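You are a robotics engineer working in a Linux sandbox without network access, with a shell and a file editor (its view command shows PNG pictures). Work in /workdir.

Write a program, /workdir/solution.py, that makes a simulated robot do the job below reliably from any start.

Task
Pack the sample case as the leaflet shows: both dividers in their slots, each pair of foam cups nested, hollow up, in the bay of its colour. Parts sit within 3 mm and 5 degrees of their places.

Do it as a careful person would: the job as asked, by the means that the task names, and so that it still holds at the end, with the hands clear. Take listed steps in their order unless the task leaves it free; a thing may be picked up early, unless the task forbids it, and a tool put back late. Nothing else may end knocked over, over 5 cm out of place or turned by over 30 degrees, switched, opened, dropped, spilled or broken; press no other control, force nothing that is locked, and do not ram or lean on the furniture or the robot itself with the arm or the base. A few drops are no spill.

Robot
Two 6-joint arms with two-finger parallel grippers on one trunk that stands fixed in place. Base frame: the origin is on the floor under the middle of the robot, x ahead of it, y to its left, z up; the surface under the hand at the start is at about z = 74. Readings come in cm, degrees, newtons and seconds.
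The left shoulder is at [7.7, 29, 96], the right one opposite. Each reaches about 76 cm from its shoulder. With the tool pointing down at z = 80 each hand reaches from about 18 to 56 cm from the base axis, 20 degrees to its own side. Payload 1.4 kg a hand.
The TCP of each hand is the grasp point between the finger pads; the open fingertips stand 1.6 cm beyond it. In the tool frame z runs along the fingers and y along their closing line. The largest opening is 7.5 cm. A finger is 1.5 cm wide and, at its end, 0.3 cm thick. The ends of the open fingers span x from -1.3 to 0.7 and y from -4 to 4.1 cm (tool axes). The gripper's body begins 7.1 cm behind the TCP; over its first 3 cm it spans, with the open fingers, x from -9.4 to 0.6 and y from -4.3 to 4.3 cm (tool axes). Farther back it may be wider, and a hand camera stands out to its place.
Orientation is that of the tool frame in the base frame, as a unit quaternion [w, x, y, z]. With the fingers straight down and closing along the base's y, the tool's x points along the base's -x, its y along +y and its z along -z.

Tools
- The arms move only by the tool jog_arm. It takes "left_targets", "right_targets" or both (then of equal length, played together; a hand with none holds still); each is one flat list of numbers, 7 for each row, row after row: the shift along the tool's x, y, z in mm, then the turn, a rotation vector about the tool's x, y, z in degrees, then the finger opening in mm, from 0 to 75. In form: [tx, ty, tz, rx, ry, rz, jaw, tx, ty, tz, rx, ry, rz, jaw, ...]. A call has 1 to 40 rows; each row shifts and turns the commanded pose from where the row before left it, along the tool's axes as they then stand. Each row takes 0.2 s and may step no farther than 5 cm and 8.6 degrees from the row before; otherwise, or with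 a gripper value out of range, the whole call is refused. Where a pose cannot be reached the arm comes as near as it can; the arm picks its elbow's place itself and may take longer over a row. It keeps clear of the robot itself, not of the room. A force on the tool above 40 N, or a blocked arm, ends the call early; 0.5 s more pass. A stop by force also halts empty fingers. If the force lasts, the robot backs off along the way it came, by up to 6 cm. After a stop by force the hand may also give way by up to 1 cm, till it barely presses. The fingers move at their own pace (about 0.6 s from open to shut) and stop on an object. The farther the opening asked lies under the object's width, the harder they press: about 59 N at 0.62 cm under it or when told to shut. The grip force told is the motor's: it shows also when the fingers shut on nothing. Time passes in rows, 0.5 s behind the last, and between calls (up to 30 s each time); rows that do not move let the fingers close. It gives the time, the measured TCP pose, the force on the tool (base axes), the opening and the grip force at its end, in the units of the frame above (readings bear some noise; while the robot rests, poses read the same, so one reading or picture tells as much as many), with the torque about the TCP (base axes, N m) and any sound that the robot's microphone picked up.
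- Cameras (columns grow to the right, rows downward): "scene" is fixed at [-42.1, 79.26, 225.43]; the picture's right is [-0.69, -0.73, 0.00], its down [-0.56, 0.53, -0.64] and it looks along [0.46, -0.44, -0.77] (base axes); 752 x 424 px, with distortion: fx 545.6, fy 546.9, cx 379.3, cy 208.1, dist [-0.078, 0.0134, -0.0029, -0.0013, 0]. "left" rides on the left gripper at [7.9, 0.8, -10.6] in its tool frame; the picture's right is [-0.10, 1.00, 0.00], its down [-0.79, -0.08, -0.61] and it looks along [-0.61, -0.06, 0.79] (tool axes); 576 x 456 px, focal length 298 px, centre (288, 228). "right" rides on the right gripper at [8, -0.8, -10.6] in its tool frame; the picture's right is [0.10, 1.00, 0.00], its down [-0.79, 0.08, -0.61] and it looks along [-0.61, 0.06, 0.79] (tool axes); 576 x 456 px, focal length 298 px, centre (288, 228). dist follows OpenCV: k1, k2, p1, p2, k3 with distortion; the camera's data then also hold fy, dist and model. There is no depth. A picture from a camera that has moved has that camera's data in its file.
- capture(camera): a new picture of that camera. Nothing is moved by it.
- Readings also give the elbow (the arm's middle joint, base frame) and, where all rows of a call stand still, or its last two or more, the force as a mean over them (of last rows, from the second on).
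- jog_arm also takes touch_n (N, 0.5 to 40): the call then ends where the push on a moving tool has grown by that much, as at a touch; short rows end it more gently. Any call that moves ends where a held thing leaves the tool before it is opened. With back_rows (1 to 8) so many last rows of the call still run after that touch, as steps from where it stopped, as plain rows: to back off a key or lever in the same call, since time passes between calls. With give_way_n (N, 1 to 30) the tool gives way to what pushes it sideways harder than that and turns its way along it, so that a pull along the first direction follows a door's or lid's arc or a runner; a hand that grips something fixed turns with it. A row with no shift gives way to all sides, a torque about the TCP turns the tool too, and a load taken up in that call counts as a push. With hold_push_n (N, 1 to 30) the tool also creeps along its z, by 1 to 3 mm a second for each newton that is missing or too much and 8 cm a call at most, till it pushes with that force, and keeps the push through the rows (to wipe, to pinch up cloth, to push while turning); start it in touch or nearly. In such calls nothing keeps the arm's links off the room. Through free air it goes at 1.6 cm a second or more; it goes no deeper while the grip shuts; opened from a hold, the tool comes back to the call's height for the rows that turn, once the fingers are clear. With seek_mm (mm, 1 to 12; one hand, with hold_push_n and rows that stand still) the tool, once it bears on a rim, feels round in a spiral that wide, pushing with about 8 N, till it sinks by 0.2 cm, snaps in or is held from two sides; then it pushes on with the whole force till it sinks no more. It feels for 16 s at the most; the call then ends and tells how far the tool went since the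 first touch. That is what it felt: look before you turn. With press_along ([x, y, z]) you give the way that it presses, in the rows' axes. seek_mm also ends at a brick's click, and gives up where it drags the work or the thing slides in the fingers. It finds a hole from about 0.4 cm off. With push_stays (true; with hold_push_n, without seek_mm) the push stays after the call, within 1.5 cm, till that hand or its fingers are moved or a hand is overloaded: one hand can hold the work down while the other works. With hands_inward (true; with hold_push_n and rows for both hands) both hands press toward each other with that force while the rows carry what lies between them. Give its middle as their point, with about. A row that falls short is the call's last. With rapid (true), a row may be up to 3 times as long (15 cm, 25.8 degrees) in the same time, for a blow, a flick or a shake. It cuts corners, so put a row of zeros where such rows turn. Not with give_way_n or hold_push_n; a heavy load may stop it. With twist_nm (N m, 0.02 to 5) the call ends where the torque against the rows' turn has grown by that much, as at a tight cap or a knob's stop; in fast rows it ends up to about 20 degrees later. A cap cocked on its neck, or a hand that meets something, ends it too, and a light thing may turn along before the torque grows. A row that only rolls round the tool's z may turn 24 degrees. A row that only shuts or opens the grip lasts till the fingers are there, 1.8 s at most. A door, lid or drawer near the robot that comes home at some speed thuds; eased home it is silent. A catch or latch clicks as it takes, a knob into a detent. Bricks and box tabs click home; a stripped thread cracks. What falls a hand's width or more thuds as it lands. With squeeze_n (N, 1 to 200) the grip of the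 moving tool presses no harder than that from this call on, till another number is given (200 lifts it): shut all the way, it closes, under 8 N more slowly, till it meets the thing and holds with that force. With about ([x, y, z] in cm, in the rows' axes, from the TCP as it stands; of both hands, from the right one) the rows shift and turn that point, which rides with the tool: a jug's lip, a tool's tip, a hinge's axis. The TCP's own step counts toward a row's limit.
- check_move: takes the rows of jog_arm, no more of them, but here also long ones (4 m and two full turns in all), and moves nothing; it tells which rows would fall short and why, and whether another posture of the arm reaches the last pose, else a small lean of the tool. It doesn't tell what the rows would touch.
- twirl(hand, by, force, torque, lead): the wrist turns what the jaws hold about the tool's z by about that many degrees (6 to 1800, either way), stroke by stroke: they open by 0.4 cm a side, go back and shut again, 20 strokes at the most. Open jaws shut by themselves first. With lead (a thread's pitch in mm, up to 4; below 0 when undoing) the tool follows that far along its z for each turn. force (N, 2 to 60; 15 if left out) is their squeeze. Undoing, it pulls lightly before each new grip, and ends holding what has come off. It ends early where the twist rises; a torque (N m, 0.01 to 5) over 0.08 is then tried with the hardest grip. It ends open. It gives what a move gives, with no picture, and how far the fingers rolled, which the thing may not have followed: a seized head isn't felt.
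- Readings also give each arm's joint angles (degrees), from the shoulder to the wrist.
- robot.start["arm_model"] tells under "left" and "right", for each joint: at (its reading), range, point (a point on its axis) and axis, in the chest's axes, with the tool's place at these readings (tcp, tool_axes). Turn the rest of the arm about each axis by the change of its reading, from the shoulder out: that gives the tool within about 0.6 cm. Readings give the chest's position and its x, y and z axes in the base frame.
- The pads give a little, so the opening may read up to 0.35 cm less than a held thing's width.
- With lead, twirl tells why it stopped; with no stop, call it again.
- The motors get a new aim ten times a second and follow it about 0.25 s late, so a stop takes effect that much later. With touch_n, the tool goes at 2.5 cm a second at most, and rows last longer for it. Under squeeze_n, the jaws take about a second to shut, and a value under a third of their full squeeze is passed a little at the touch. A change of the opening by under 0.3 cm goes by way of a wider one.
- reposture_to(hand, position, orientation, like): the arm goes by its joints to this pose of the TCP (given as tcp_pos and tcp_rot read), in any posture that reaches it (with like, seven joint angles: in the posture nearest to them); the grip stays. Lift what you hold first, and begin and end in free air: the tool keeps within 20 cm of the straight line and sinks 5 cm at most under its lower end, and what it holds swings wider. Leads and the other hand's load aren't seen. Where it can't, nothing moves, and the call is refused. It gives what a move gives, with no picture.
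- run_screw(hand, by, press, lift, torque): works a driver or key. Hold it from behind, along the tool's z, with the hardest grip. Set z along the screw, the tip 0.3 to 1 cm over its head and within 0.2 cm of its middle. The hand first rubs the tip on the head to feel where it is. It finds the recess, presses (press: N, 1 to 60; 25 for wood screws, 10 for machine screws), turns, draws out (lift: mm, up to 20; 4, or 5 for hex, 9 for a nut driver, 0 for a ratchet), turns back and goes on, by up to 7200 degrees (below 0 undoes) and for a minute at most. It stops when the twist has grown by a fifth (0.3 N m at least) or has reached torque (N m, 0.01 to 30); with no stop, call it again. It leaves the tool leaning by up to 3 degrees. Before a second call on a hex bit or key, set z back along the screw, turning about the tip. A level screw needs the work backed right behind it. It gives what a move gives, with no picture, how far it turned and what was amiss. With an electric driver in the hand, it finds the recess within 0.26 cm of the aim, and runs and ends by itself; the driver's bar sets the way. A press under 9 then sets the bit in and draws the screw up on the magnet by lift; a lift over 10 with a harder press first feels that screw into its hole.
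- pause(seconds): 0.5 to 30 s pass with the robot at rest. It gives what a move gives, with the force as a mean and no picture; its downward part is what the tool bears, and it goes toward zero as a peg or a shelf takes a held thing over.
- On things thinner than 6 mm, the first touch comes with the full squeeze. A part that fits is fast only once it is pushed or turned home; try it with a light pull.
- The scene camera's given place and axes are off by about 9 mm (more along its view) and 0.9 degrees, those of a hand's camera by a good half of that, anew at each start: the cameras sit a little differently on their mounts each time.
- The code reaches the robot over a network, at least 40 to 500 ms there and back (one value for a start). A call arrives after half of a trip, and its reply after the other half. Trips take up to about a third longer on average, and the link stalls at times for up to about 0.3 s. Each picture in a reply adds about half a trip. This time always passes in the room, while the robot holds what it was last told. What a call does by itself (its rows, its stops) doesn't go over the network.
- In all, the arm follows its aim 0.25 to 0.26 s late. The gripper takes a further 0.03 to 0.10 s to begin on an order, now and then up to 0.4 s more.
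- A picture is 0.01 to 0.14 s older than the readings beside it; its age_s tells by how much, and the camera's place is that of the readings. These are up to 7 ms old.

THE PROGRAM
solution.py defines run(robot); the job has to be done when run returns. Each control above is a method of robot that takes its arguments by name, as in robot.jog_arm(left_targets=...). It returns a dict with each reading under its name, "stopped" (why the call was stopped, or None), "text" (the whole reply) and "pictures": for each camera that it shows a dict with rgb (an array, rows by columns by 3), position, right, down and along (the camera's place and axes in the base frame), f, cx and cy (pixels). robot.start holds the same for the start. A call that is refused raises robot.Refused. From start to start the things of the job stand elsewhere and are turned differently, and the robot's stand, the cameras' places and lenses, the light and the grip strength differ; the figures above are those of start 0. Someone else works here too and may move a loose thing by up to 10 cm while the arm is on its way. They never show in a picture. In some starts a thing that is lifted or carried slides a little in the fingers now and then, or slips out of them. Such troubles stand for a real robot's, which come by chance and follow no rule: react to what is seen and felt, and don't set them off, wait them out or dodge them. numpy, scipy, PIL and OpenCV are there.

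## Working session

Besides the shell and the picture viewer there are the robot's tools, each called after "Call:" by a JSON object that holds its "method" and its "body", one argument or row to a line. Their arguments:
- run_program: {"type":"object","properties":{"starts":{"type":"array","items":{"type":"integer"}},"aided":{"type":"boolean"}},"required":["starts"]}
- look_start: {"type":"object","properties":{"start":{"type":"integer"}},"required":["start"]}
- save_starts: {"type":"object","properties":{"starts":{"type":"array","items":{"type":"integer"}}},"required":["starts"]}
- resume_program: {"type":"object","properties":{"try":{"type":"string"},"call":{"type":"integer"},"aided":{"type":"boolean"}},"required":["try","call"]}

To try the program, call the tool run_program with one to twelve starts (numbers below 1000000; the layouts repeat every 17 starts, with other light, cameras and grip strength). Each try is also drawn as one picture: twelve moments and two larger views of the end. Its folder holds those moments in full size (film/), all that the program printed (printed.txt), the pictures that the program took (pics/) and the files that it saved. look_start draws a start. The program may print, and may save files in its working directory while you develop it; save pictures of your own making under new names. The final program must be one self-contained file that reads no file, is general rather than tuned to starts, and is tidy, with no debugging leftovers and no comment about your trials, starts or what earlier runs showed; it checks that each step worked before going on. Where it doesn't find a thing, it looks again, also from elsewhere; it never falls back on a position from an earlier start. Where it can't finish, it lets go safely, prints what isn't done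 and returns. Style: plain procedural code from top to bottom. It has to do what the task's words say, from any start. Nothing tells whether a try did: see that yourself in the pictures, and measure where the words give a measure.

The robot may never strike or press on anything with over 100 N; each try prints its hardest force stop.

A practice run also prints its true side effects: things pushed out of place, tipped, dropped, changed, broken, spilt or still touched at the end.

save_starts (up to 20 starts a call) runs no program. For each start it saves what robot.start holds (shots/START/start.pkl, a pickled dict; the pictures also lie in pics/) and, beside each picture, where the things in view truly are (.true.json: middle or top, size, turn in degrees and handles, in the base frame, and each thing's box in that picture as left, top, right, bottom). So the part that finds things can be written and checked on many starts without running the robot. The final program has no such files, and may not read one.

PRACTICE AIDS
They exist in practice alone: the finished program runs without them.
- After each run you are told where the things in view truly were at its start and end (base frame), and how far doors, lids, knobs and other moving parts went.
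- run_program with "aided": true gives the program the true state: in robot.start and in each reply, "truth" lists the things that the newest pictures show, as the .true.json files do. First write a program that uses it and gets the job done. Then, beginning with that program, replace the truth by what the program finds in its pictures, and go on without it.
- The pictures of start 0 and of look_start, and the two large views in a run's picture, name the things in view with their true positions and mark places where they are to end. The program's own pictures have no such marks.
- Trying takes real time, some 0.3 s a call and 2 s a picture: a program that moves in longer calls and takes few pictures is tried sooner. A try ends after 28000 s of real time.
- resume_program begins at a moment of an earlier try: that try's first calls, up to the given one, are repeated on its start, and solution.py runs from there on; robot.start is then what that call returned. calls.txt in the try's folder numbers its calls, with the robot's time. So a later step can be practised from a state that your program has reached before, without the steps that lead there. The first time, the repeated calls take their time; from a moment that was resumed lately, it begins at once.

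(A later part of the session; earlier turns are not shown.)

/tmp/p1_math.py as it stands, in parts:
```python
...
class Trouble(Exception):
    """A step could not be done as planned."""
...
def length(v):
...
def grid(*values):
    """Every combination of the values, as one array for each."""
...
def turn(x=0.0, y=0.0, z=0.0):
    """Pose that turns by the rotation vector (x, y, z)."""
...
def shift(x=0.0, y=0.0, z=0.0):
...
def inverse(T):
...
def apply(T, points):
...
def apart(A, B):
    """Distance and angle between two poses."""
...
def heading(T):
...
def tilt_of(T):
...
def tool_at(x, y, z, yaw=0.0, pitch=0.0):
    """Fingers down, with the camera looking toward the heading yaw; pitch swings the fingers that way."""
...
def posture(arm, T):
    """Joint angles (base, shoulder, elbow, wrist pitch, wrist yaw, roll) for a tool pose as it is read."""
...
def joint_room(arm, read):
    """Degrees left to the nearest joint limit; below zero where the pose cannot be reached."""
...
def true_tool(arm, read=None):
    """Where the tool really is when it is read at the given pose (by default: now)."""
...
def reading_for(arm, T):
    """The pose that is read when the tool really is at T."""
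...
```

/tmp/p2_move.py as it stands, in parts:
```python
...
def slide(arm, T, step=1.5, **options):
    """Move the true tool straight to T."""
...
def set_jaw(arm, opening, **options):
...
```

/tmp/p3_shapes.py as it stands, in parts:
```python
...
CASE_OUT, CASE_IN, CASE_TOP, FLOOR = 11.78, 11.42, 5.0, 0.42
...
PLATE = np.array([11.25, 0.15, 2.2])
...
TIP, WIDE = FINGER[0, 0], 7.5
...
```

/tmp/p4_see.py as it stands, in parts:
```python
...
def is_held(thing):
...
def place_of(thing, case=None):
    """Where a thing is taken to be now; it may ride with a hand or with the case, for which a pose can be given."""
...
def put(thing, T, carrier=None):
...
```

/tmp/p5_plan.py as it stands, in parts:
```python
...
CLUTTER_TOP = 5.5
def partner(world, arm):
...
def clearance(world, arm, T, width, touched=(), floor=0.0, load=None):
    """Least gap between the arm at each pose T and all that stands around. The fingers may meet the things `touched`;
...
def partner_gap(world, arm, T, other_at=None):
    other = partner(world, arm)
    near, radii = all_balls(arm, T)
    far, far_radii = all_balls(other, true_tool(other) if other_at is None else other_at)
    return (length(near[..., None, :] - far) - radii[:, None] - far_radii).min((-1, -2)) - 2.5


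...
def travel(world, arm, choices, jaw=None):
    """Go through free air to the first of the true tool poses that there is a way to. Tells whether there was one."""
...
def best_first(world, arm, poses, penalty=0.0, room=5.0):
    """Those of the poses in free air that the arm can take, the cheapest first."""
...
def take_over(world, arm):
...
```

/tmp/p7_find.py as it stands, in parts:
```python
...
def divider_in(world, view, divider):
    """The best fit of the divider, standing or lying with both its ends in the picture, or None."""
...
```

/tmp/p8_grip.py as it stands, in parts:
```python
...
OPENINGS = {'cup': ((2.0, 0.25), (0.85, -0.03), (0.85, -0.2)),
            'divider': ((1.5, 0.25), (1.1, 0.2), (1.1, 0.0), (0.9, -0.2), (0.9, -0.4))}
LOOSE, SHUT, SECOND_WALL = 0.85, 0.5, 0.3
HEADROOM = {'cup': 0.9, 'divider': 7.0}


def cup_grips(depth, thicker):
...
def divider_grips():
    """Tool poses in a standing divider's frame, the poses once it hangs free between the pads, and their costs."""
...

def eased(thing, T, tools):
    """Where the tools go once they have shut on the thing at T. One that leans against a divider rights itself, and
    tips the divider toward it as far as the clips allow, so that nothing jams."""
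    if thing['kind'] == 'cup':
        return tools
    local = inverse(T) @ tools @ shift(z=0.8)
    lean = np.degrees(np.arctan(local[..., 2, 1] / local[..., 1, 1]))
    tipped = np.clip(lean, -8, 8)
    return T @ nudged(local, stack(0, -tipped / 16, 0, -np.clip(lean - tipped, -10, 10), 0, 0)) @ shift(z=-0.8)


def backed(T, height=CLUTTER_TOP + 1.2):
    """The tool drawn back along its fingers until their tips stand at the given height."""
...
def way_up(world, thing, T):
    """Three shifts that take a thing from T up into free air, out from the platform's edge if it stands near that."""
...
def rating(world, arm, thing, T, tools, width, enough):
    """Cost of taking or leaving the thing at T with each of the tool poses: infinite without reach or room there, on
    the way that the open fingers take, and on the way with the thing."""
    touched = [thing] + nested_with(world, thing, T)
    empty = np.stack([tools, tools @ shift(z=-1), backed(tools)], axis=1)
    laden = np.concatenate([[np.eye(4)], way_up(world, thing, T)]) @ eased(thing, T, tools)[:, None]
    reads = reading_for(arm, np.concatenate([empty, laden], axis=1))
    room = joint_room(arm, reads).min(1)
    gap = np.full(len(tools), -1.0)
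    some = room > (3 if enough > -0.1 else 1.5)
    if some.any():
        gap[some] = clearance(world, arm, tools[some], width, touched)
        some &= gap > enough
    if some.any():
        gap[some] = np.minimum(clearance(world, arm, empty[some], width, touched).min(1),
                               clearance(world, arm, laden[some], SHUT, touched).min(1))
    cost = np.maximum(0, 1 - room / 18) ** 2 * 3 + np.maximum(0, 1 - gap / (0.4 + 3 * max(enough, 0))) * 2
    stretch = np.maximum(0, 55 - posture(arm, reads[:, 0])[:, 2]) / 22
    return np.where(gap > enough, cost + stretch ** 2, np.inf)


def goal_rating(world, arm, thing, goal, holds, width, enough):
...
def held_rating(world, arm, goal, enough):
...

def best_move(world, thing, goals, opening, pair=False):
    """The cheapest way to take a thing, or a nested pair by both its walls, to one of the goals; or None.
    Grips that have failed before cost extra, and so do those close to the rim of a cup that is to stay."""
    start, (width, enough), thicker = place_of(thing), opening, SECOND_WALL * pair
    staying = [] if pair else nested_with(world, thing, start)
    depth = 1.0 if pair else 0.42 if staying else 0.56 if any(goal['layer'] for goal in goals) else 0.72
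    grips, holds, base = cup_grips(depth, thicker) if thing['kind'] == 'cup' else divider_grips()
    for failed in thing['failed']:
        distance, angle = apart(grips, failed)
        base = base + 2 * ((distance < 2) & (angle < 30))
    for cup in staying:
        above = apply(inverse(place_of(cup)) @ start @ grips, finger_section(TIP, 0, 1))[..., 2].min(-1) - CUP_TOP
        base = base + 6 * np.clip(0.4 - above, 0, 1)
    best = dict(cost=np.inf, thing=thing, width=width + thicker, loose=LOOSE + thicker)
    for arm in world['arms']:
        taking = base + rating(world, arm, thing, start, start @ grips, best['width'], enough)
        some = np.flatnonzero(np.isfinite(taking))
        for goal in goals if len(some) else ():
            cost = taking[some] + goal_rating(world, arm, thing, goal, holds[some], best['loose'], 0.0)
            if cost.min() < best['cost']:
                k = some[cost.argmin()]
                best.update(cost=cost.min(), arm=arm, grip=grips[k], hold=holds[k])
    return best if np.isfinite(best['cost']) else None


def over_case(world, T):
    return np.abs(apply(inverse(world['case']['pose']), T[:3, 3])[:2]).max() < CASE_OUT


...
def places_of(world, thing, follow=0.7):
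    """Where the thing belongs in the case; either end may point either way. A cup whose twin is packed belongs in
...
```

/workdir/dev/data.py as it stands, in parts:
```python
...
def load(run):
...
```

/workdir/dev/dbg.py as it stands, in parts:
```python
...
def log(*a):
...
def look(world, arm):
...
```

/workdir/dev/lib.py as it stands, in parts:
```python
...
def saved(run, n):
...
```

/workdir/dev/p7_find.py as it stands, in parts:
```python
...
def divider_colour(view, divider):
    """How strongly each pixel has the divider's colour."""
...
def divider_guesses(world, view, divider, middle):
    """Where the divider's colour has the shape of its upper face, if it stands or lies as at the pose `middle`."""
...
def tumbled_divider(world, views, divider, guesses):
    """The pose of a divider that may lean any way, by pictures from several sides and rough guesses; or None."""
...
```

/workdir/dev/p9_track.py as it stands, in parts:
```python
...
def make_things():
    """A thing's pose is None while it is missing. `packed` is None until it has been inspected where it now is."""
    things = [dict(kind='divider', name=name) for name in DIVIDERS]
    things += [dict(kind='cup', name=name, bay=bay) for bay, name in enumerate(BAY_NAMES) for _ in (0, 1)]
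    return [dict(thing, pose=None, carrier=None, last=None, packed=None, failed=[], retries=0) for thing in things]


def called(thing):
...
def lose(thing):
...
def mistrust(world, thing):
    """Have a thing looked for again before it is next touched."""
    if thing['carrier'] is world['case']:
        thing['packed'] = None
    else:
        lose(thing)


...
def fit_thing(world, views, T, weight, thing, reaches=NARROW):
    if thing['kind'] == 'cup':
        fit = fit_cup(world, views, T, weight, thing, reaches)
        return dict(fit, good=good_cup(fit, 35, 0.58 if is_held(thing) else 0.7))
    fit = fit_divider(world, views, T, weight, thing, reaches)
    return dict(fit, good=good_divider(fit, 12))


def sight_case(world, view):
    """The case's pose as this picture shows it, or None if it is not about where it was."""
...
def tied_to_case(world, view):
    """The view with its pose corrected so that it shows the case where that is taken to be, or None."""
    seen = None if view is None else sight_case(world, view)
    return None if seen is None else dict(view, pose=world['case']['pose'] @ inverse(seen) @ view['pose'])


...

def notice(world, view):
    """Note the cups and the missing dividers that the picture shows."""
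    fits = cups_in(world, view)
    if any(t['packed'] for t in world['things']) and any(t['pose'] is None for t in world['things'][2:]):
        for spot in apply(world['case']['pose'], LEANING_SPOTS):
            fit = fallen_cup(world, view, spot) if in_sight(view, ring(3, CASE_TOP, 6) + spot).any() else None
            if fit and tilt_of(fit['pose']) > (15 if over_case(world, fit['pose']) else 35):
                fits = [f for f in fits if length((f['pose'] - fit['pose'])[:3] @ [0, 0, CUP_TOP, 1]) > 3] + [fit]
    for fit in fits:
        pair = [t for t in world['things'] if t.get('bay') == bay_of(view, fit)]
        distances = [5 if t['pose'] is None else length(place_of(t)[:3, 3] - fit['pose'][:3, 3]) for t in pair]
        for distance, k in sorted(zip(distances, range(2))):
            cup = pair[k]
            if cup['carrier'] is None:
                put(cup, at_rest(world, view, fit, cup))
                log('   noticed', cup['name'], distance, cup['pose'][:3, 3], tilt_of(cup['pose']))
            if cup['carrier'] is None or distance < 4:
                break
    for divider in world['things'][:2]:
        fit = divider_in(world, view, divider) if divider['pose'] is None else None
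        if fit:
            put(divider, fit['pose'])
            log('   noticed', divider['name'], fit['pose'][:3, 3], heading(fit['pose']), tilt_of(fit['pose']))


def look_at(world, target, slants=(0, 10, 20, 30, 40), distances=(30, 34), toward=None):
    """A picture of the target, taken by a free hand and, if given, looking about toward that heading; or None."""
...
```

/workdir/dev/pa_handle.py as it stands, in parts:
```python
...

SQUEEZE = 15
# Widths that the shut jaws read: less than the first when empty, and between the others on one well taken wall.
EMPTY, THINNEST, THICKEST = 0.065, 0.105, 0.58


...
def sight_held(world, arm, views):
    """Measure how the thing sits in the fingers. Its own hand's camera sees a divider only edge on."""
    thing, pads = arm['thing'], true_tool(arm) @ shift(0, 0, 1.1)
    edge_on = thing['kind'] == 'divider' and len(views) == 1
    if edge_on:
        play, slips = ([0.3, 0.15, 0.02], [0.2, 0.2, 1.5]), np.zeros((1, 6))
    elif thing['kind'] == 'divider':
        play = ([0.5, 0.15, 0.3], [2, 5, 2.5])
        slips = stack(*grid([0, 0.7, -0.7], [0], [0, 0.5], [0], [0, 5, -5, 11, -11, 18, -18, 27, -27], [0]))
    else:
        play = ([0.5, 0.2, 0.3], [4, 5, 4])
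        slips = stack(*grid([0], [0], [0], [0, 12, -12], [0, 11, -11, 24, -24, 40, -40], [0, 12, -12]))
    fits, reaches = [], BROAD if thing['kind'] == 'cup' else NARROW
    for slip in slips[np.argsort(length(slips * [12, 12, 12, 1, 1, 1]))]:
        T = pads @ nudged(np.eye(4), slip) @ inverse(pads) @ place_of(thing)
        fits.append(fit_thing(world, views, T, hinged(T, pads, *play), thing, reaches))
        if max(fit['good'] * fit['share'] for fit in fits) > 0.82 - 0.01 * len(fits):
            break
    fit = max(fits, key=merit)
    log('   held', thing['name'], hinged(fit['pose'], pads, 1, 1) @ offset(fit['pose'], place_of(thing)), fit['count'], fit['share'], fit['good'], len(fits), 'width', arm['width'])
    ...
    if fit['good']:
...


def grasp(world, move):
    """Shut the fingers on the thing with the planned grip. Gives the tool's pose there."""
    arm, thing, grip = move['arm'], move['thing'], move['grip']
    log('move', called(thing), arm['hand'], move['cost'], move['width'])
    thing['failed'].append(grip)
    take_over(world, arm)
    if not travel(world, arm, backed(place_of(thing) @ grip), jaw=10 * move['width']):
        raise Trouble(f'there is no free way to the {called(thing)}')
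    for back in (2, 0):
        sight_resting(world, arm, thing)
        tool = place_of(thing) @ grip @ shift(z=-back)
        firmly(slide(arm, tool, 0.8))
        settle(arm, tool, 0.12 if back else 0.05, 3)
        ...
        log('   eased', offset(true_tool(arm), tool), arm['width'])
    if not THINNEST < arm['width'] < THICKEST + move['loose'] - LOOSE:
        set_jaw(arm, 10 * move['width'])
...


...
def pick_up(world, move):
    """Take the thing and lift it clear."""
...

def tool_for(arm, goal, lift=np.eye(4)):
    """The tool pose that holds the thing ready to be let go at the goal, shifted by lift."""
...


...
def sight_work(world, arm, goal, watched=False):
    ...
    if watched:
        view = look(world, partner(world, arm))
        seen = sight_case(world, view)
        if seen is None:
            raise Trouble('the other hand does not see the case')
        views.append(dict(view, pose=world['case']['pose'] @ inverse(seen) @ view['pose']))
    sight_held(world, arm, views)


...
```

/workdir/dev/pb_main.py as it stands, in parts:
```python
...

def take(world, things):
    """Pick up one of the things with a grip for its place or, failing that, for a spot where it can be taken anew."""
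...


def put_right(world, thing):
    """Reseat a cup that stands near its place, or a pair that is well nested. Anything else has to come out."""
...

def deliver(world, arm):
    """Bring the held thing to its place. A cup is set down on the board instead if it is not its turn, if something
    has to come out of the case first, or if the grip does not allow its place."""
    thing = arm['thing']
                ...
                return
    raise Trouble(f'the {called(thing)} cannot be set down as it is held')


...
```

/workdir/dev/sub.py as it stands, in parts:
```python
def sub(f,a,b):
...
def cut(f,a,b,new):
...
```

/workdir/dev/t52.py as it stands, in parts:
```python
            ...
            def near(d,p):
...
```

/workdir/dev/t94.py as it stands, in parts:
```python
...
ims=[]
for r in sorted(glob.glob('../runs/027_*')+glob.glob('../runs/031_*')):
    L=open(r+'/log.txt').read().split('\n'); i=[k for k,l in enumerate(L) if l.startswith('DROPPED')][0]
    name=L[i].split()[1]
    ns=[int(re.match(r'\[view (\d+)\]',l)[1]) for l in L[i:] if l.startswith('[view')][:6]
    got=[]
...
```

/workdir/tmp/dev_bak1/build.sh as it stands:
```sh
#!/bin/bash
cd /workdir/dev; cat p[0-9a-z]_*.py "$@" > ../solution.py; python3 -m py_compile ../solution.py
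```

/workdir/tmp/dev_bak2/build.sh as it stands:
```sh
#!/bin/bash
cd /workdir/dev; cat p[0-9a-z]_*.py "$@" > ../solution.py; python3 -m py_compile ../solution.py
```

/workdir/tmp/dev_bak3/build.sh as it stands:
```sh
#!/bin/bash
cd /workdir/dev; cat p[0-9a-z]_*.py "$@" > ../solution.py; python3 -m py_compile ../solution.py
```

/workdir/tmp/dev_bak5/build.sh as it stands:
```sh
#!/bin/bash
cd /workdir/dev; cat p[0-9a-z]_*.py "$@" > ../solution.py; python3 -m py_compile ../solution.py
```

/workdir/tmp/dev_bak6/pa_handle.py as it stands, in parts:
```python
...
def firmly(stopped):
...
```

View /workdir/tmp/m.png

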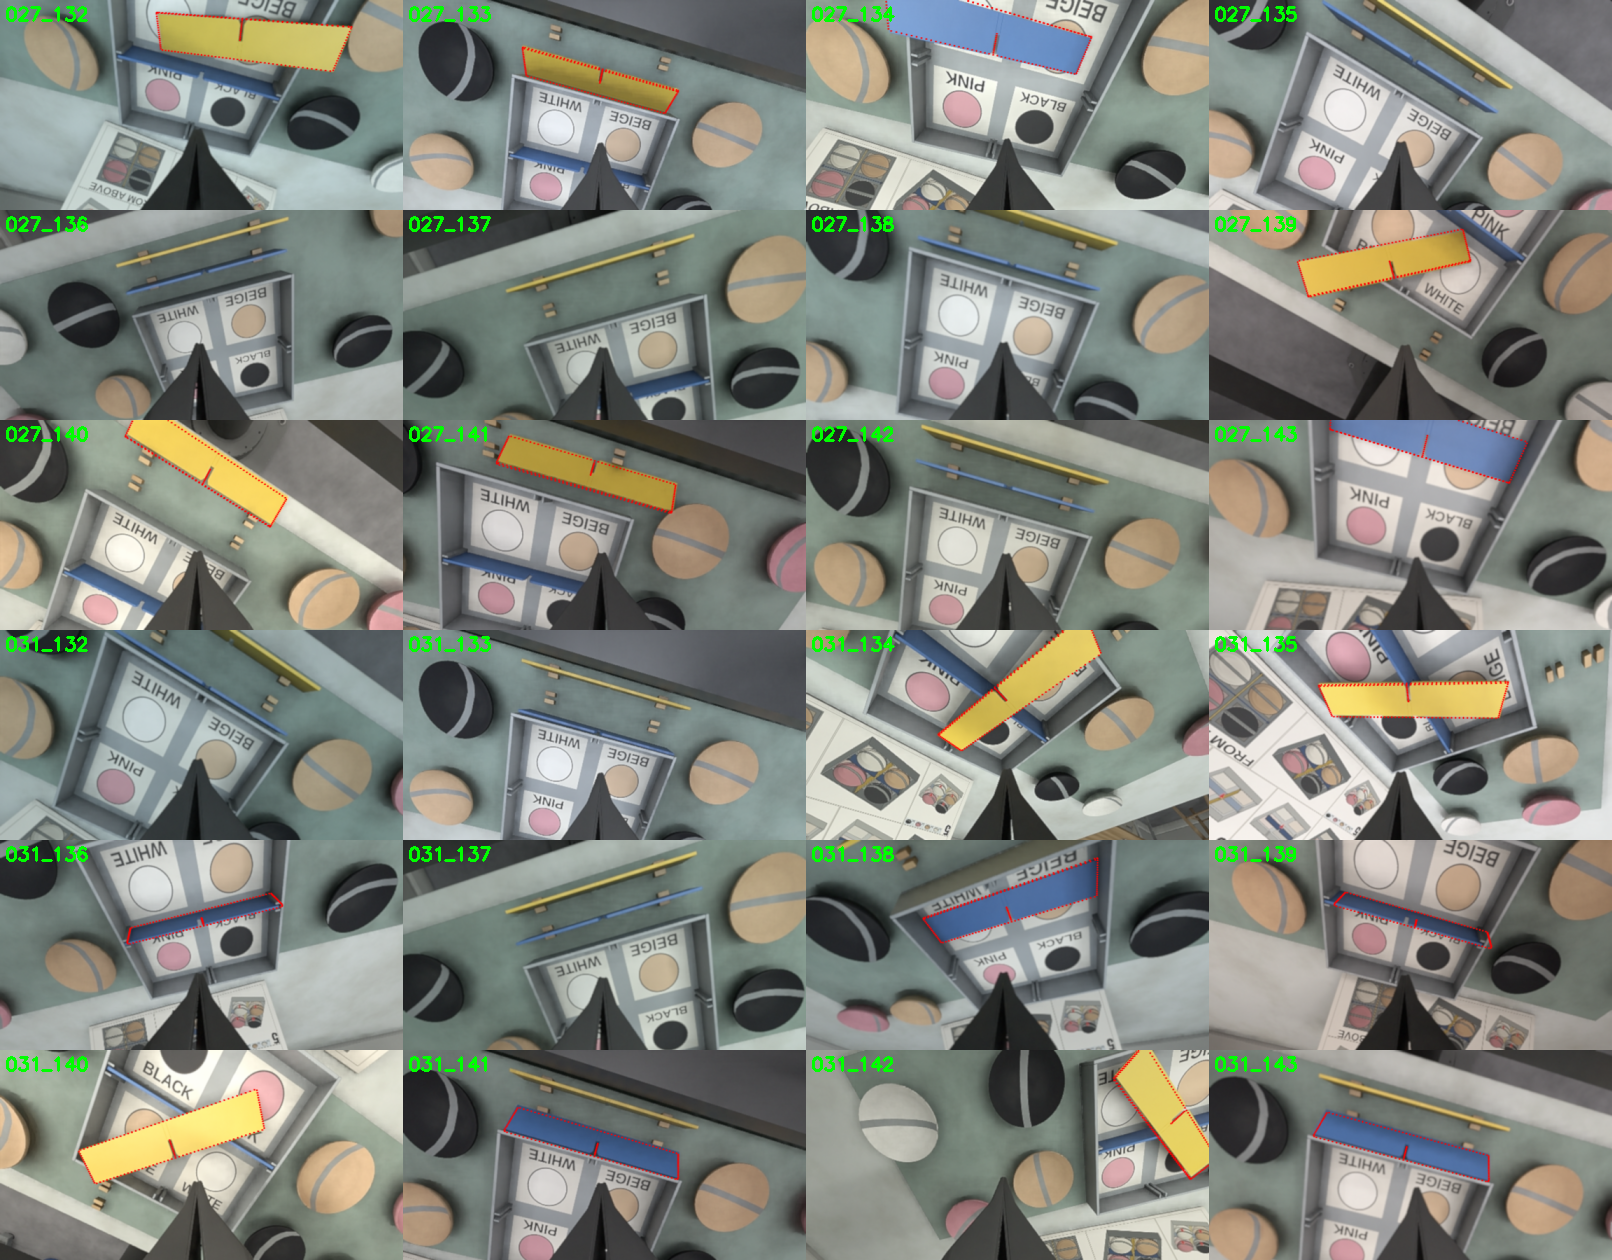

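```bash
cd /workdir/dev; cat > /tmp/ed.py <<'E'
from sub import *
# ---- tracking
sub('p9_track.py', """        fit = divider_in(world, view, divider) if divider['pose'] is None else None
        if fit:
            put(divider, fit['pose'])
            log('   noticed', divider['name'], fit['pose'][:3, 3], heading(fit['pose']), tilt_of(fit['pose']))
""", """        if divider['pose'] is None:
            T = (standing_divider if divider['origin'] is None else fallen_divider)(world, view, divider)
            if T is not None:
                put(divider, T)
                log('   noticed', divider['name'], T[:3, 3], heading(T), tilt_of(T))
""")
sub('p9_track.py', '''def notice(world, view):''', '''def fallen_divider(world, view, divider):
    """The pose of a divider that has left the hand, if the picture shows it: it is then looked at from both sides."""
    middles = shift(z=PLATE[2]), shift(z=FLOOR) @ turn(x=90), shift(z=CASE_TOP) @ turn(x=90)
    guesses = [T for middle in middles for T in divider_guesses(world, view, divider, middle)[:1]]
    if not guesses:
        return None
    sides = [look_at(world, guesses[0][:3, 3], (25, 35, 15), (34, 30), heading(guesses[0]) + way) for way in (90, -90)]
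    views = [tied_to_case(world, each) or each for each in [view] + sides if each is not None]
    return tumbled_divider(world, views, divider, guesses)


def notice(world, view):''')
sub('p9_track.py', "    seen = None if view is None else sight_case(world, view)\n", "    seen = sight_case(world, view)\n")
sub('p9_track.py', "    return [dict(thing, pose=None, carrier=None, last=None, packed=None, failed=[], retries=0) for thing in things]",
 "    return [dict(thing, pose=None, carrier=None, origin=None, last=None, packed=None, failed=[], retries=0)\n            for thing in things]")
sub('p9_track.py', """        thing['packed'] = None
    else:
        lose(thing)
""", """        thing['packed'] = None
    elif not is_held(thing):
        lose(thing)
""")
# ---- planning
sub('p5_plan.py', "(length(near[..., None, :] - far) -", "(length(near[..., None, :] - far[..., None, :, :]) -")
sub('p8_grip.py', '''def eased(thing, T, tools):''', '''def spanning_grips(T):
    """Like divider_grips, for taking a divider that lies at T across its height; the fingertips stop over the floor."""
    along, face, flip, pitch = grid([-7.5, -6, -4.5, -3, 3, 4.5, 6, 7.5], [90, -90], [0, 180], [-12, 0, 12, 24])
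    middles = shift(along) @ turn(x=face) @ turn(z=flip)
    depth = np.clip(apply(T @ middles, np.outer([-1, 1], [0, PLATE[2], 0]))[..., 2].min(-1) - 0.6, 0.15, 0.6)
    grips = middles @ shift(z=np.abs(pitch) / 105 - depth) @ turn(y=180 - pitch) @ shift(-0.08, 0, -TIP)
    return grips, grips, np.abs(np.abs(along) - 5) / 8 + np.abs(pitch) / (100 * depth)


def eased(thing, T, tools):''')
sub('p8_grip.py', "    lean = np.degrees(np.arctan(local[..., 2, 1] / local[..., 1, 1]))\n",
 "    pinching = np.abs(local[..., 1, 1]) > 0.5\n    lean = np.degrees(np.arcsin(local[..., 2, 1] * np.sign(local[..., 1, 1]) * pinching))\n")
sub('p8_grip.py', """    gap = np.full(len(tools), -1.0)
""", """    gap, floor = np.full(len(tools), -1.0), min(0, T[2, 3] - 0.9) if thing['kind'] == 'divider' else 0
""")
sub('p8_grip.py', """        gap[some] = clearance(world, arm, tools[some], width, touched)
""", """        gap[some] = clearance(world, arm, tools[some], width, touched, floor)
""")
sub('p8_grip.py', """np.minimum(clearance(world, arm, empty[some], width, touched).min(1),
                               clearance(world, arm, laden[some], SHUT, touched).min(1))""", """np.minimum(clearance(world, arm, empty[some], width, touched, floor).min(1),
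                               clearance(world, arm, laden[some], SHUT, touched, floor).min(1))""")
sub('p8_grip.py', '''def best_move(world, thing, goals, opening, pair=False):
    """The cheapest way to take a thing, or a nested pair by both its walls, to one of the goals; or None.
    Grips that have failed before cost extra, and so do those close to the rim of a cup that is to stay."""
''', '''def failures(thing, grips):
    """How often each grip, or one much like it, has failed on the thing."""
    distance, angle = apart(grips, np.reshape(thing['failed'], (-1, 1, 4, 4)))
    return ((distance < 2) & (angle < 30)).sum(0)


def best_move(world, thing, goals, opening, pair=False):
    """The cheapest way to take a thing, or a nested pair by both its walls, to one of the goals; or None.
    Grips that have failed before cost extra, and so do those close to the rim of a cup that is to stay."""
''')
sub('p8_grip.py', """    for failed in thing['failed']:
        distance, angle = apart(grips, failed)
        base = base + 2 * ((distance < 2) & (angle < 30))
""", """    base = base + 2 * failures(thing, grips)
""")
sub('p8_grip.py', "best = dict(cost=np.inf, thing=thing, width=width + thicker, loose=LOOSE + thicker)", "best = dict(cost=np.inf, thing=thing, width=width + thicker, loose=LOOSE + thicker, least=THINNEST)")
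sub('p8_grip.py', '''def over_case(world, T):''', '''def lifting_move(world, divider):
    """The cheapest way to get a divider off the table however it lies: by either long edge, or across both; or None."""
    start, moves = place_of(divider), []
    grips, holds, base = divider_grips()
    kinds = [(turn(x=roll) @ grips, turn(x=roll) @ holds, base + roll / 90, 0) for roll in (0, 180)]
    kinds.append((*spanning_grips(start), 2 * (PLATE[2] - PLATE[1])))
    for arm, (grips, holds, base, wider) in itertools.product(world['arms'], kinds):
        cost = base + 2 * failures(divider, grips) + rating(world, arm, divider, start, start @ grips, 1.3 + wider, 0.1)
        k = cost.argmin()
        moves.append(dict(cost=cost[k], thing=divider, arm=arm, grip=grips[k], hold=holds[k],
                          width=1.3 + wider, loose=LOOSE + wider, least=THINNEST + 0.8 * wider))
    log('   lifting', np.array([move['cost'] for move in moves]))
    return min((move for move in moves if np.isfinite(move['cost'])), key=lambda move: move['cost'], default=None)


def over_case(world, T):''')
sub('p8_grip.py', """LOOSE, SHUT, SECOND_WALL = 0.85, 0.5, 0.3
""", """LOOSE, SHUT, SECOND_WALL = 0.85, 0.5, 0.3
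# Widths that the shut jaws read: less than the first when empty, and between the others on one well taken wall.
EMPTY, THINNEST, THICKEST = 0.065, 0.105, 0.58
""")
# ---- handling
sub('pa_handle.py', """SQUEEZE = 15
# Widths that the shut jaws read: less than the first when empty, and between the others on one well taken wall.
EMPTY, THINNEST, THICKEST = 0.065, 0.105, 0.58
""", """SQUEEZE = 15
# How far a hand stands back from a divider that the other one holds.
STANDOFF = 7.0
""")
sub('pa_handle.py', """Its own hand's camera sees a divider only edge on.""", """Its own hand's camera sees a pinched divider only edge on.""")
sub('pa_handle.py', "thing['kind'] == 'divider' and len(views) == 1\n", "thing['kind'] == 'divider' and len(views) == 1 and arm['loose'] == LOOSE\n")
sub('pa_handle.py', '''def grasp(world, move):
    """Shut the fingers on the thing with the planned grip. Gives the tool's pose there."""
    arm, thing, grip = move['arm'], move['thing'], move['grip']
    log('move', called(thing), arm['hand'], move['cost'], move['width'])
    thing['failed'].append(grip)
    take_over(world, arm)
    if not travel(world, arm, backed(place_of(thing) @ grip), jaw=10 * move['width']):
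''', '''def grasp(world, move):
    """Shut the fingers on the thing with the planned grip. Gives the tool's pose there."""
    arm, thing, grip = move['arm'], move['thing'], move['grip']
    log('move', called(thing), arm['hand'], move['cost'], move['width'])
    thing['failed'].append(grip)
    if is_held(thing):
        ready = place_of(thing) @ grip @ shift(z=-STANDOFF)
    else:
        ready = backed(place_of(thing) @ grip)
        take_over(world, arm)
    if not travel(world, arm, ready, jaw=10 * move['width']):
''')
sub('pa_handle.py', "    if not THINNEST < arm['width'] <", "    if not move['least'] < arm['width'] <")
sub('pa_handle.py', '''def tool_for(arm, goal, lift=np.eye(4)):''', '''def meeting_poses(world, arm, grip):
    """The arm's tool poses at which the other hand can come to the held divider with the grip, the best first."""
    other = partner(world, arm)
    x, y, z, yaw, roll = grid([32, 39, 46], [-12, 0, 12], [20, 26], np.arange(0, 360, 20), np.arange(-90, 91, 15))
    plates = shift(x, y, z) @ turn(z=yaw) @ turn(x=roll)
    giving, taking = plates @ inverse(arm['thing']['pose']), plates @ grip
    room = np.min([joint_room(each, reading_for(each, tools @ shift(z=-back)))
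                   for each, tools in ((arm, giving), (other, taking)) for back in (0, STANDOFF)], axis=0)
    some, waiting = room > 8, taking @ shift(z=-STANDOFF)
    if some.any():
        some[some] = np.minimum(partner_gap(world, arm, giving[some], waiting[some]),
                                clearance(world, other, waiting[some], 3, [arm['thing']], CLUTTER_TOP) - 1) > 0.3
    log('   meeting', (room > 8).sum(), some.sum(), room[some].max(initial=0))
    return best_first(world, arm, giving[some], -np.minimum(room[some], 30) / 12) if some.any() else giving[some]


def offer(world, arm):
    """Hold the divider out to the other hand. Gives the move by which that can take it with a grip for its place."""
    thing, other = arm['thing'], partner(world, arm)
    grips, holds, cost = divider_grips()
    without = dict(world, things=[t for t in world['things'] if t is not thing])
    cost += np.min([goal_rating(without, other, thing, goal, holds, LOOSE, 0) for goal in places_of(world, thing)], 0)
    cost += 2 * failures(thing, grips)
    cost[np.abs(grips[:, 0, 3] - inverse(thing['pose'])[0, 3]) < 7] = np.inf
    take_over(world, arm)
    for k in np.argsort(cost)[:min(np.isfinite(cost).sum(), 12)]:
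        if travel(world, arm, meeting_poses(world, arm, grips[k])):
            return dict(cost=cost[k], thing=thing, arm=other, grip=grips[k], hold=holds[k],
                        width=2.5, loose=LOOSE, least=THINNEST)
    raise Trouble(f'the {called(thing)} cannot be passed to the other hand')


def hand_over(world, arm):
    """Pass the held divider to the other hand."""
    move = offer(world, arm)
    sight_held(world, arm, [look(world, arm)])
    try:
        grasp(world, move)
    except Trouble:
        if apart(true_tool(move['arm']), place_of(move['thing']) @ move['grip'])[0] < STANDOFF - 1:
            slide(move['arm'], place_of(move['thing']) @ move['grip'] @ shift(z=-STANDOFF))
        raise
    arm['thing'] = None
    set_jaw(arm, 10 * (arm['loose'] + 1))
    firmly(slide(arm, true_tool(arm) @ shift(z=-STANDOFF)))


def tool_for(arm, goal, lift=np.eye(4)):''')
sub('pa_handle.py', """        view = look(world, partner(world, arm))
        seen = sight_case(world, view)
        if seen is None:
            raise Trouble('the other hand does not see the case')
        views.append(dict(view, pose=world['case']['pose'] @ inverse(seen) @ view['pose']))
""", """        views.append(tied_to_case(world, look(world, partner(world, arm))))
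        if views[1] is None:
            raise Trouble('the other hand does not see the case')
""")
# ---- main
cut('pb_main.py', 'def take(', 'def put_right(', '''def best_take(world, things):
    """The move that picks up one of the things with a grip for its place or, failing that, with one after which it can
    be taken anew; or None."""
    kind = things[0]['kind']
    toppled = kind == 'divider' and tilt_of(place_of(things[0])) > 20
    for opening, goals in itertools.product(() if toppled else OPENINGS[kind], (places_of, free_spots)):
        moves = [best_move(world, thing, goals(world, thing), opening) for thing in things]
        if any(moves):
            return min(filter(None, moves), key=lambda move: move['cost'])
    return lifting_move(world, things[0]) if kind == 'divider' else None


def take(world, things):
    move = best_take(world, things)
    if move is None:
        raise Trouble(f'there is no grip for a {called(things[0])}')
    pick_up(world, move)


''')
sub('pb_main.py', '''has to come out of the case first, or if the grip does not allow its place."""''', '''has to come out of the case first, or if the grip does not allow its place; a divider then changes hands."""''')
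sub('pb_main.py', """    raise Trouble(f'the {called(thing)} cannot be set down as it is held')
""", """    if thing['kind'] == 'cup':
        raise Trouble(f'the {called(thing)} cannot be set down as it is held')
    hand_over(world, arm)
""")
E
PYTHONPATH=. python3 /tmp/ed.py; ./build.sh dbg.py drop.py; grep -n "divider_in" p*.py
cat > t95.py <<'E'
# offline: grips and meeting poses for the fallen dividers
from lib import *
import lib, re
for r in sorted(glob.glob('../runs/027_*')+glob.glob('../runs/031_*')):
    L=open(r+'/log.txt').read().split('\n'); i=[k for k,l in enumerate(L) if l.startswith('DROPPED')][0]
    name=L[i].split()[1]
    ns=[int(re.match(r'\[view (\d+)\]',l)[1]) for l in L[i:] if l.startswith('[view')][:6]
    f='../tmp/fallen_%s.pkl'%r[8:]
    if not glob.glob(f):
        got=[]
        for n in ns:
            W,a,v,d=saved(r[8:],n)
            if 'look_at' not in d['who']: break
            D=[t for t in W['things'] if t['name']==name][0]; D['pose']=None
            if [t for t in d['truth'] if 'divider' in t['name'] and t['tilt']>20]==[]: continue
            g=sum([divider_guesses(W,v,D,m)[:1] for m in (shift(z=2.2),shift(z=.6)@turn(x=90),shift(z=5)@turn(x=90))],[])
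            if g: got.append(((divider_colour(v,D)>0).sum(),n,v,g,W,D,d))
        W=None
        if got:
            got.sort(key=lambda x:-x[0]); s,n,v,g,W,D,d=got[0]
            put(D,tumbled_divider(W,[tied_to_case(W,x[2]) or x[2] for x in got[:3]],D,g))
        pickle.dump(W,open(f,'wb'))
    W=pickle.load(open(f,'rb'))
    if W is None: continue
    D=[t for t in W['things'] if t['name']==name][0]
    print('==',r[8:],name,D['pose'][:3,3],round(tilt_of(D['pose'])),W['case']['pose'][:2,3])
    t=time.time(); m=best_take(W,[D])
    if m is None: continue
    print('  ',m['arm']['hand'],m['width'],m['grip'][:3,3],round(time.time()-t,1))
    a=m['arm']; o=partner(W,a); T=place_of(D); tool=way_up(W,D,T)[-1]@T@m['grip']
    a.update(read=reading_for(a,tool),thing=D,loose=m['loose'],width=m['loose']-.6); D.update(carrier=a,pose=inverse(m['hold']))
    o['read']=reading_for(o,tool_at(22,o['side']*44,22,o['side']*20,10)); o['parked']=o['read']
    print('   direct',[held_rating(W,a,g,-.18) for g in places_of(W,D)])
    lib.robot_agrees=lambda *a:True
    def jog(arm,path=(),*a,**k): arm['read']=path[-1]; print('   jog',arm['hand'],len(path),posture(arm,path[-1]))
    lib.jog=jog
    t=time.time()
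    try:
        m=offer(W,a); print('   offer',m['cost'],m['grip'][:3,3],place_of(D)[:3,3],round(tilt_of(place_of(D))),round(time.time()-t,1))
        print('   way',travel(W,o,place_of(D)@m['grip']@shift(z=-STANDOFF)))
    except Trouble as e: print('   ',e)
E
time python3 t95.py | grep -v "   case\|tumbled\|notch"
```

```text
== 027_start132 yellow [39.96  9.51  3.39] 88 [45.25  5.66]
   lifting [ inf  inf 0.26  inf  inf 0.46]
   left 5.4 [4.75 1.08 0.  ] 0.3
   direct [np.float64(inf), np.float64(inf)]
   meeting 24 24 17.63
   jog left 13 [-41.73   1.52  99.9   47.51 -16.93 -97.45]
   offer 0.5269930741468181 [-3.56  0.    1.85] [32.  0. 20.] 60 0.6
   jog right 15 [13.54 21.83 81.04 82.73 61.22 18.59]
   way True
== 027_start133 yellow [22.55  5.08  1.47] 125 [36.26  5.58]
   lifting [inf inf inf inf inf inf]
== 027_start134 blue [35.61  3.1   3.08] 89 [40.16  5.24]
   lifting [ inf  inf 0.06  inf  inf 0.32]
   left 5.4 [-4.58  0.98  0.  ] 0.5
   direct [np.float64(inf), np.float64(inf)]
   meeting 0 0 0.0
   meeting 0 0 0.0
   meeting 0 0 0.0
   meeting 0 0 0.0
   meeting 0 0 0.0
   meeting 0 0 0.0
   meeting 63 63 29.03
   jog left 13 [-67.57  11.44  99.66  22.18  -0.64 -89.19]
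   offer 1.5733783697719868 [2.44 0.   1.85] [ 32. -12.  20.] 45 1.7
   jog right 12 [ 1.57  4.29 89.94 72.32 47.96  7.39]
   way True
== 027_start139 yellow [42.1  14.02  4.11] 106 [51.06 10.65]
   lifting [ inf 2.51 0.92  inf 6.45  inf]
   left 5.4 [-2.43  1.1   0.  ] 0.8
   direct [np.float64(inf), np.float64(inf)]
    the yellow divider cannot be passed to the other hand
== 027_start140 yellow [25.3   5.07 -0.13] 103 [46.86  5.21]
   lifting [inf inf 1.7 inf inf inf]
   left 5.4 [ 4.42 -1.43  0.  ] 0.2
   direct [np.float64(inf), np.float64(inf)]
   meeting 0 0 0.0
   meeting 0 0 0.0
   meeting 0 0 0.0
   meeting 0 0 0.0
   meeting 0 0 0.0
   meeting 0 0 0.0
   meeting 0 0 0.0
   meeting 0 0 0.0
   meeting 0 0 0.0
   meeting 0 0 0.0
   meeting 0 0 0.0
   meeting 0 0 0.0
    the yellow divider cannot be passed to the other hand
== 027_start141 yellow [21.93 10.76  1.72] 52 [37.5   5.55]
   lifting [inf inf inf inf inf inf]
== 027_start143 blue [34.42  5.97  0.65] 82 [40.68  5.83]
   lifting [ inf  inf 3.35  inf  inf  inf]
   left 5.4 [5.07 1.55 0.  ] 0.2
   direct [np.float64(inf), np.float64(inf)]
   meeting 3 3 10.2
   jog left 16 [-39.5   20.57 115.68 -24.62 -53.61 -99.66]
   offer 0.4620156491995031 [-4.93  0.    1.94] [ 32. -12.  20.] 15 0.9
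   jog right 12 [23.24 -4.88 83.64 88.8  14.03 -0.63]
   way True
== 031_start134 yellow [38.77  6.98  5.03] 90 [40.27  5.31]
   lifting [ inf  inf 0.06  inf  inf 0.27]
   left 5.4 [4.42 0.98 0.  ] 0.5
   direct [np.float64(inf), np.float64(inf)]
   meeting 15 15 15.78
   jog left 25 [-52.52  12.25 111.97  -4.88 -13.91 -96.3 ]
   offer 0.2838965446172352 [-3.43  0.    1.94] [ 32. -12.  20.] 30 1.2
   jog right 12 [10.44 -0.95 85.17 85.98 31.26  6.67]
   way True
== 031_start135 yellow [46.21  1.74  5.03] 90 [45.5  0.7]
   lifting [ inf  inf 0.18  inf  inf 0.27]
   left 5.4 [5.92 0.98 0.  ] 0.6
   direct [np.float64(inf), np.float64(inf)]
   meeting 7 7 12.97
   jog left 22 [ -50.7    12.93  110.87   -4.91  -17.51 -100.  ]
   offer 0.40787838965725054 [-4.93  0.    1.94] [ 32. -12.  20.] 30 1.2
   jog right 11 [ 9.2  -3.03 87.91 88.79 31.22  7.88]
   way True
== 031_start138 blue [34.29 10.6   0.61] 90 [40.01 10.55]
   lifting [ inf  inf 0.06  inf  inf 0.22]
   left 5.4 [-4.58  1.43  0.  ] 0.4
   direct [np.float64(inf), np.float64(inf)]
   meeting 0 0 0.0
   meeting 0 0 0.0
   meeting 0 0 0.0
   meeting 0 0 0.0
   meeting 0 0 0.0
   meeting 0 0 0.0
   meeting 0 0 0.0
   meeting 0 0 0.0
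   meeting 0 0 0.0
   meeting 0 0 0.0
   meeting 0 0 0.0
   meeting 0 0 0.0
    the blue divider cannot be passed to the other hand
== 031_start140 yellow [43.34  7.01  5.13] 91 [46.77  5.15]
   lifting [ inf  inf 0.19  inf  inf  inf]
   left 5.4 [5.92 0.98 0.  ] 0.3
   direct [np.float64(inf), np.float64(inf)]
   meeting 47 47 22.37
   jog left 17 [-44.42   3.64 100.27  50.44  -1.93 -95.05]
   offer 0.554440152506013 [-3.56  0.    1.85] [32.  0. 20.] 60 0.6
   jog right 15 [15.01 19.13 84.44 80.43 60.43 13.87]
   way True
== 031_start141 blue [24.01  5.59  2.85] 40 [37.5   5.51]
   lifting [inf inf inf inf inf inf]
== 031_start142 yellow [38.07 -0.47  5.04] 90 [39.95  0.37]
   lifting [ inf  inf 0.06  inf  inf 0.06]
   left 5.4 [-4.42  0.98  0.  ] 0.4
   direct [np.float64(inf), np.float64(inf)]
   meeting 2 2 8.44
   jog left 10 [-26.88   5.88  90.4   76.94 -15.06   8.77]
   offer 0.25 [ 3.43 -0.    1.94] [32. 12. 20.] 75 1.6
   jog right 29 [ 38.42   2.54 134.58 -29.16  41.38  97.08]
   way True
== 031_start143 blue [27.24  5.74  2.79] 40 [40.73  5.89]
   lifting [inf inf inf inf inf inf]
real	1m42.395s
user	1m40.831s
sys	0m1.699s
```

```bash
cd /workdir; ls; ls dev; wc -l dev/p*.py; cat dev/build.sh
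```

```text
__pycache__
dev
pics
runs
shots
solution.py
start0
tmp
base.py
build.sh
data.py
dbg.py
drop.py
dropcup.py
dropstop.py
e1.py
e2.py
edge.py
lib.py
mkres.py
mont.py
move.py
old
p1_math.py
p2_move.py
p3_shapes.py
p4_see.py
p5_plan.py
p6_calib.py
p7_find.py
p8_grip.py
p9_track.py
pa_handle.py
pb_main.py
res.py
sub.py
sumr.sh
t1.py
t10.py
t11.py
t12.py
t13.py
t14.py
t15.py
t16.py
t17.py
t18.py
t19.py
t2.py
t20.py
t21.py
t22.py
t23.py
t24.py
t25.py
t26.py
t27.py
t28.py
t3.py
t30.py
t31.py
t32.py
t33.py
t34.py
t35.py
t36.py
t37.py
t38.py
t39.py
t4.py
t40.py
t41.py
t42.py
t43.py
t44.py
t45.py
t46.py
t47.py
t48.py
t49.py
t5.py
t50.py
t51.py
t52.py
t53.py
t54.py
t55.py
t56.py
t6.py
t60.py
t61.py
t62.py
t63.py
t64.py
t65.py
t66.py
t67.py
t68.py
t69.py
t7.py
t70.py
t71.py
t72.py
t73.py
t74.py
t75.py
t76.py
t77.py
t78.py
t79.py
t8.py
t80.py
t81.py
t82.py
t83.py
t84.py
t85.py
t86.py
t87.py
t88.py
t89.py
t9.py
t90.py
t91.py
t92.py
t93.py
t94.py
t95.py
tr.py
v.py
x3.py
x4.py
x5.py
x6.py
x7.py
x8.py
x9.py
   219 dev/p1_math.py
    89 dev/p2_move.py
    86 dev/p3_shapes.py
   242 dev/p4_see.py
   166 dev/p5_plan.py
   108 dev/p6_calib.py
   233 dev/p7_find.py
   229 dev/p8_grip.py
   262 dev/p9_track.py
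   297 dev/pa_handle.py
   173 dev/pb_main.py
  2104 total
#!/bin/bash
# ./build.sh dbg.py : with logging;  ./build.sh : final
cd /workdir/dev
if [ $# -gt 0 ]; then cat p[0-9a-z]_*.py "$@" > ../solution.py
else cat p[0-9a-z]_*.py | grep -vE "^\s*(log\(|spy\(arm\)|if 'fall short' in reply\['text'\]: log)" > ../solution.py; fi
python3 -m py_compile ../solution.py
```

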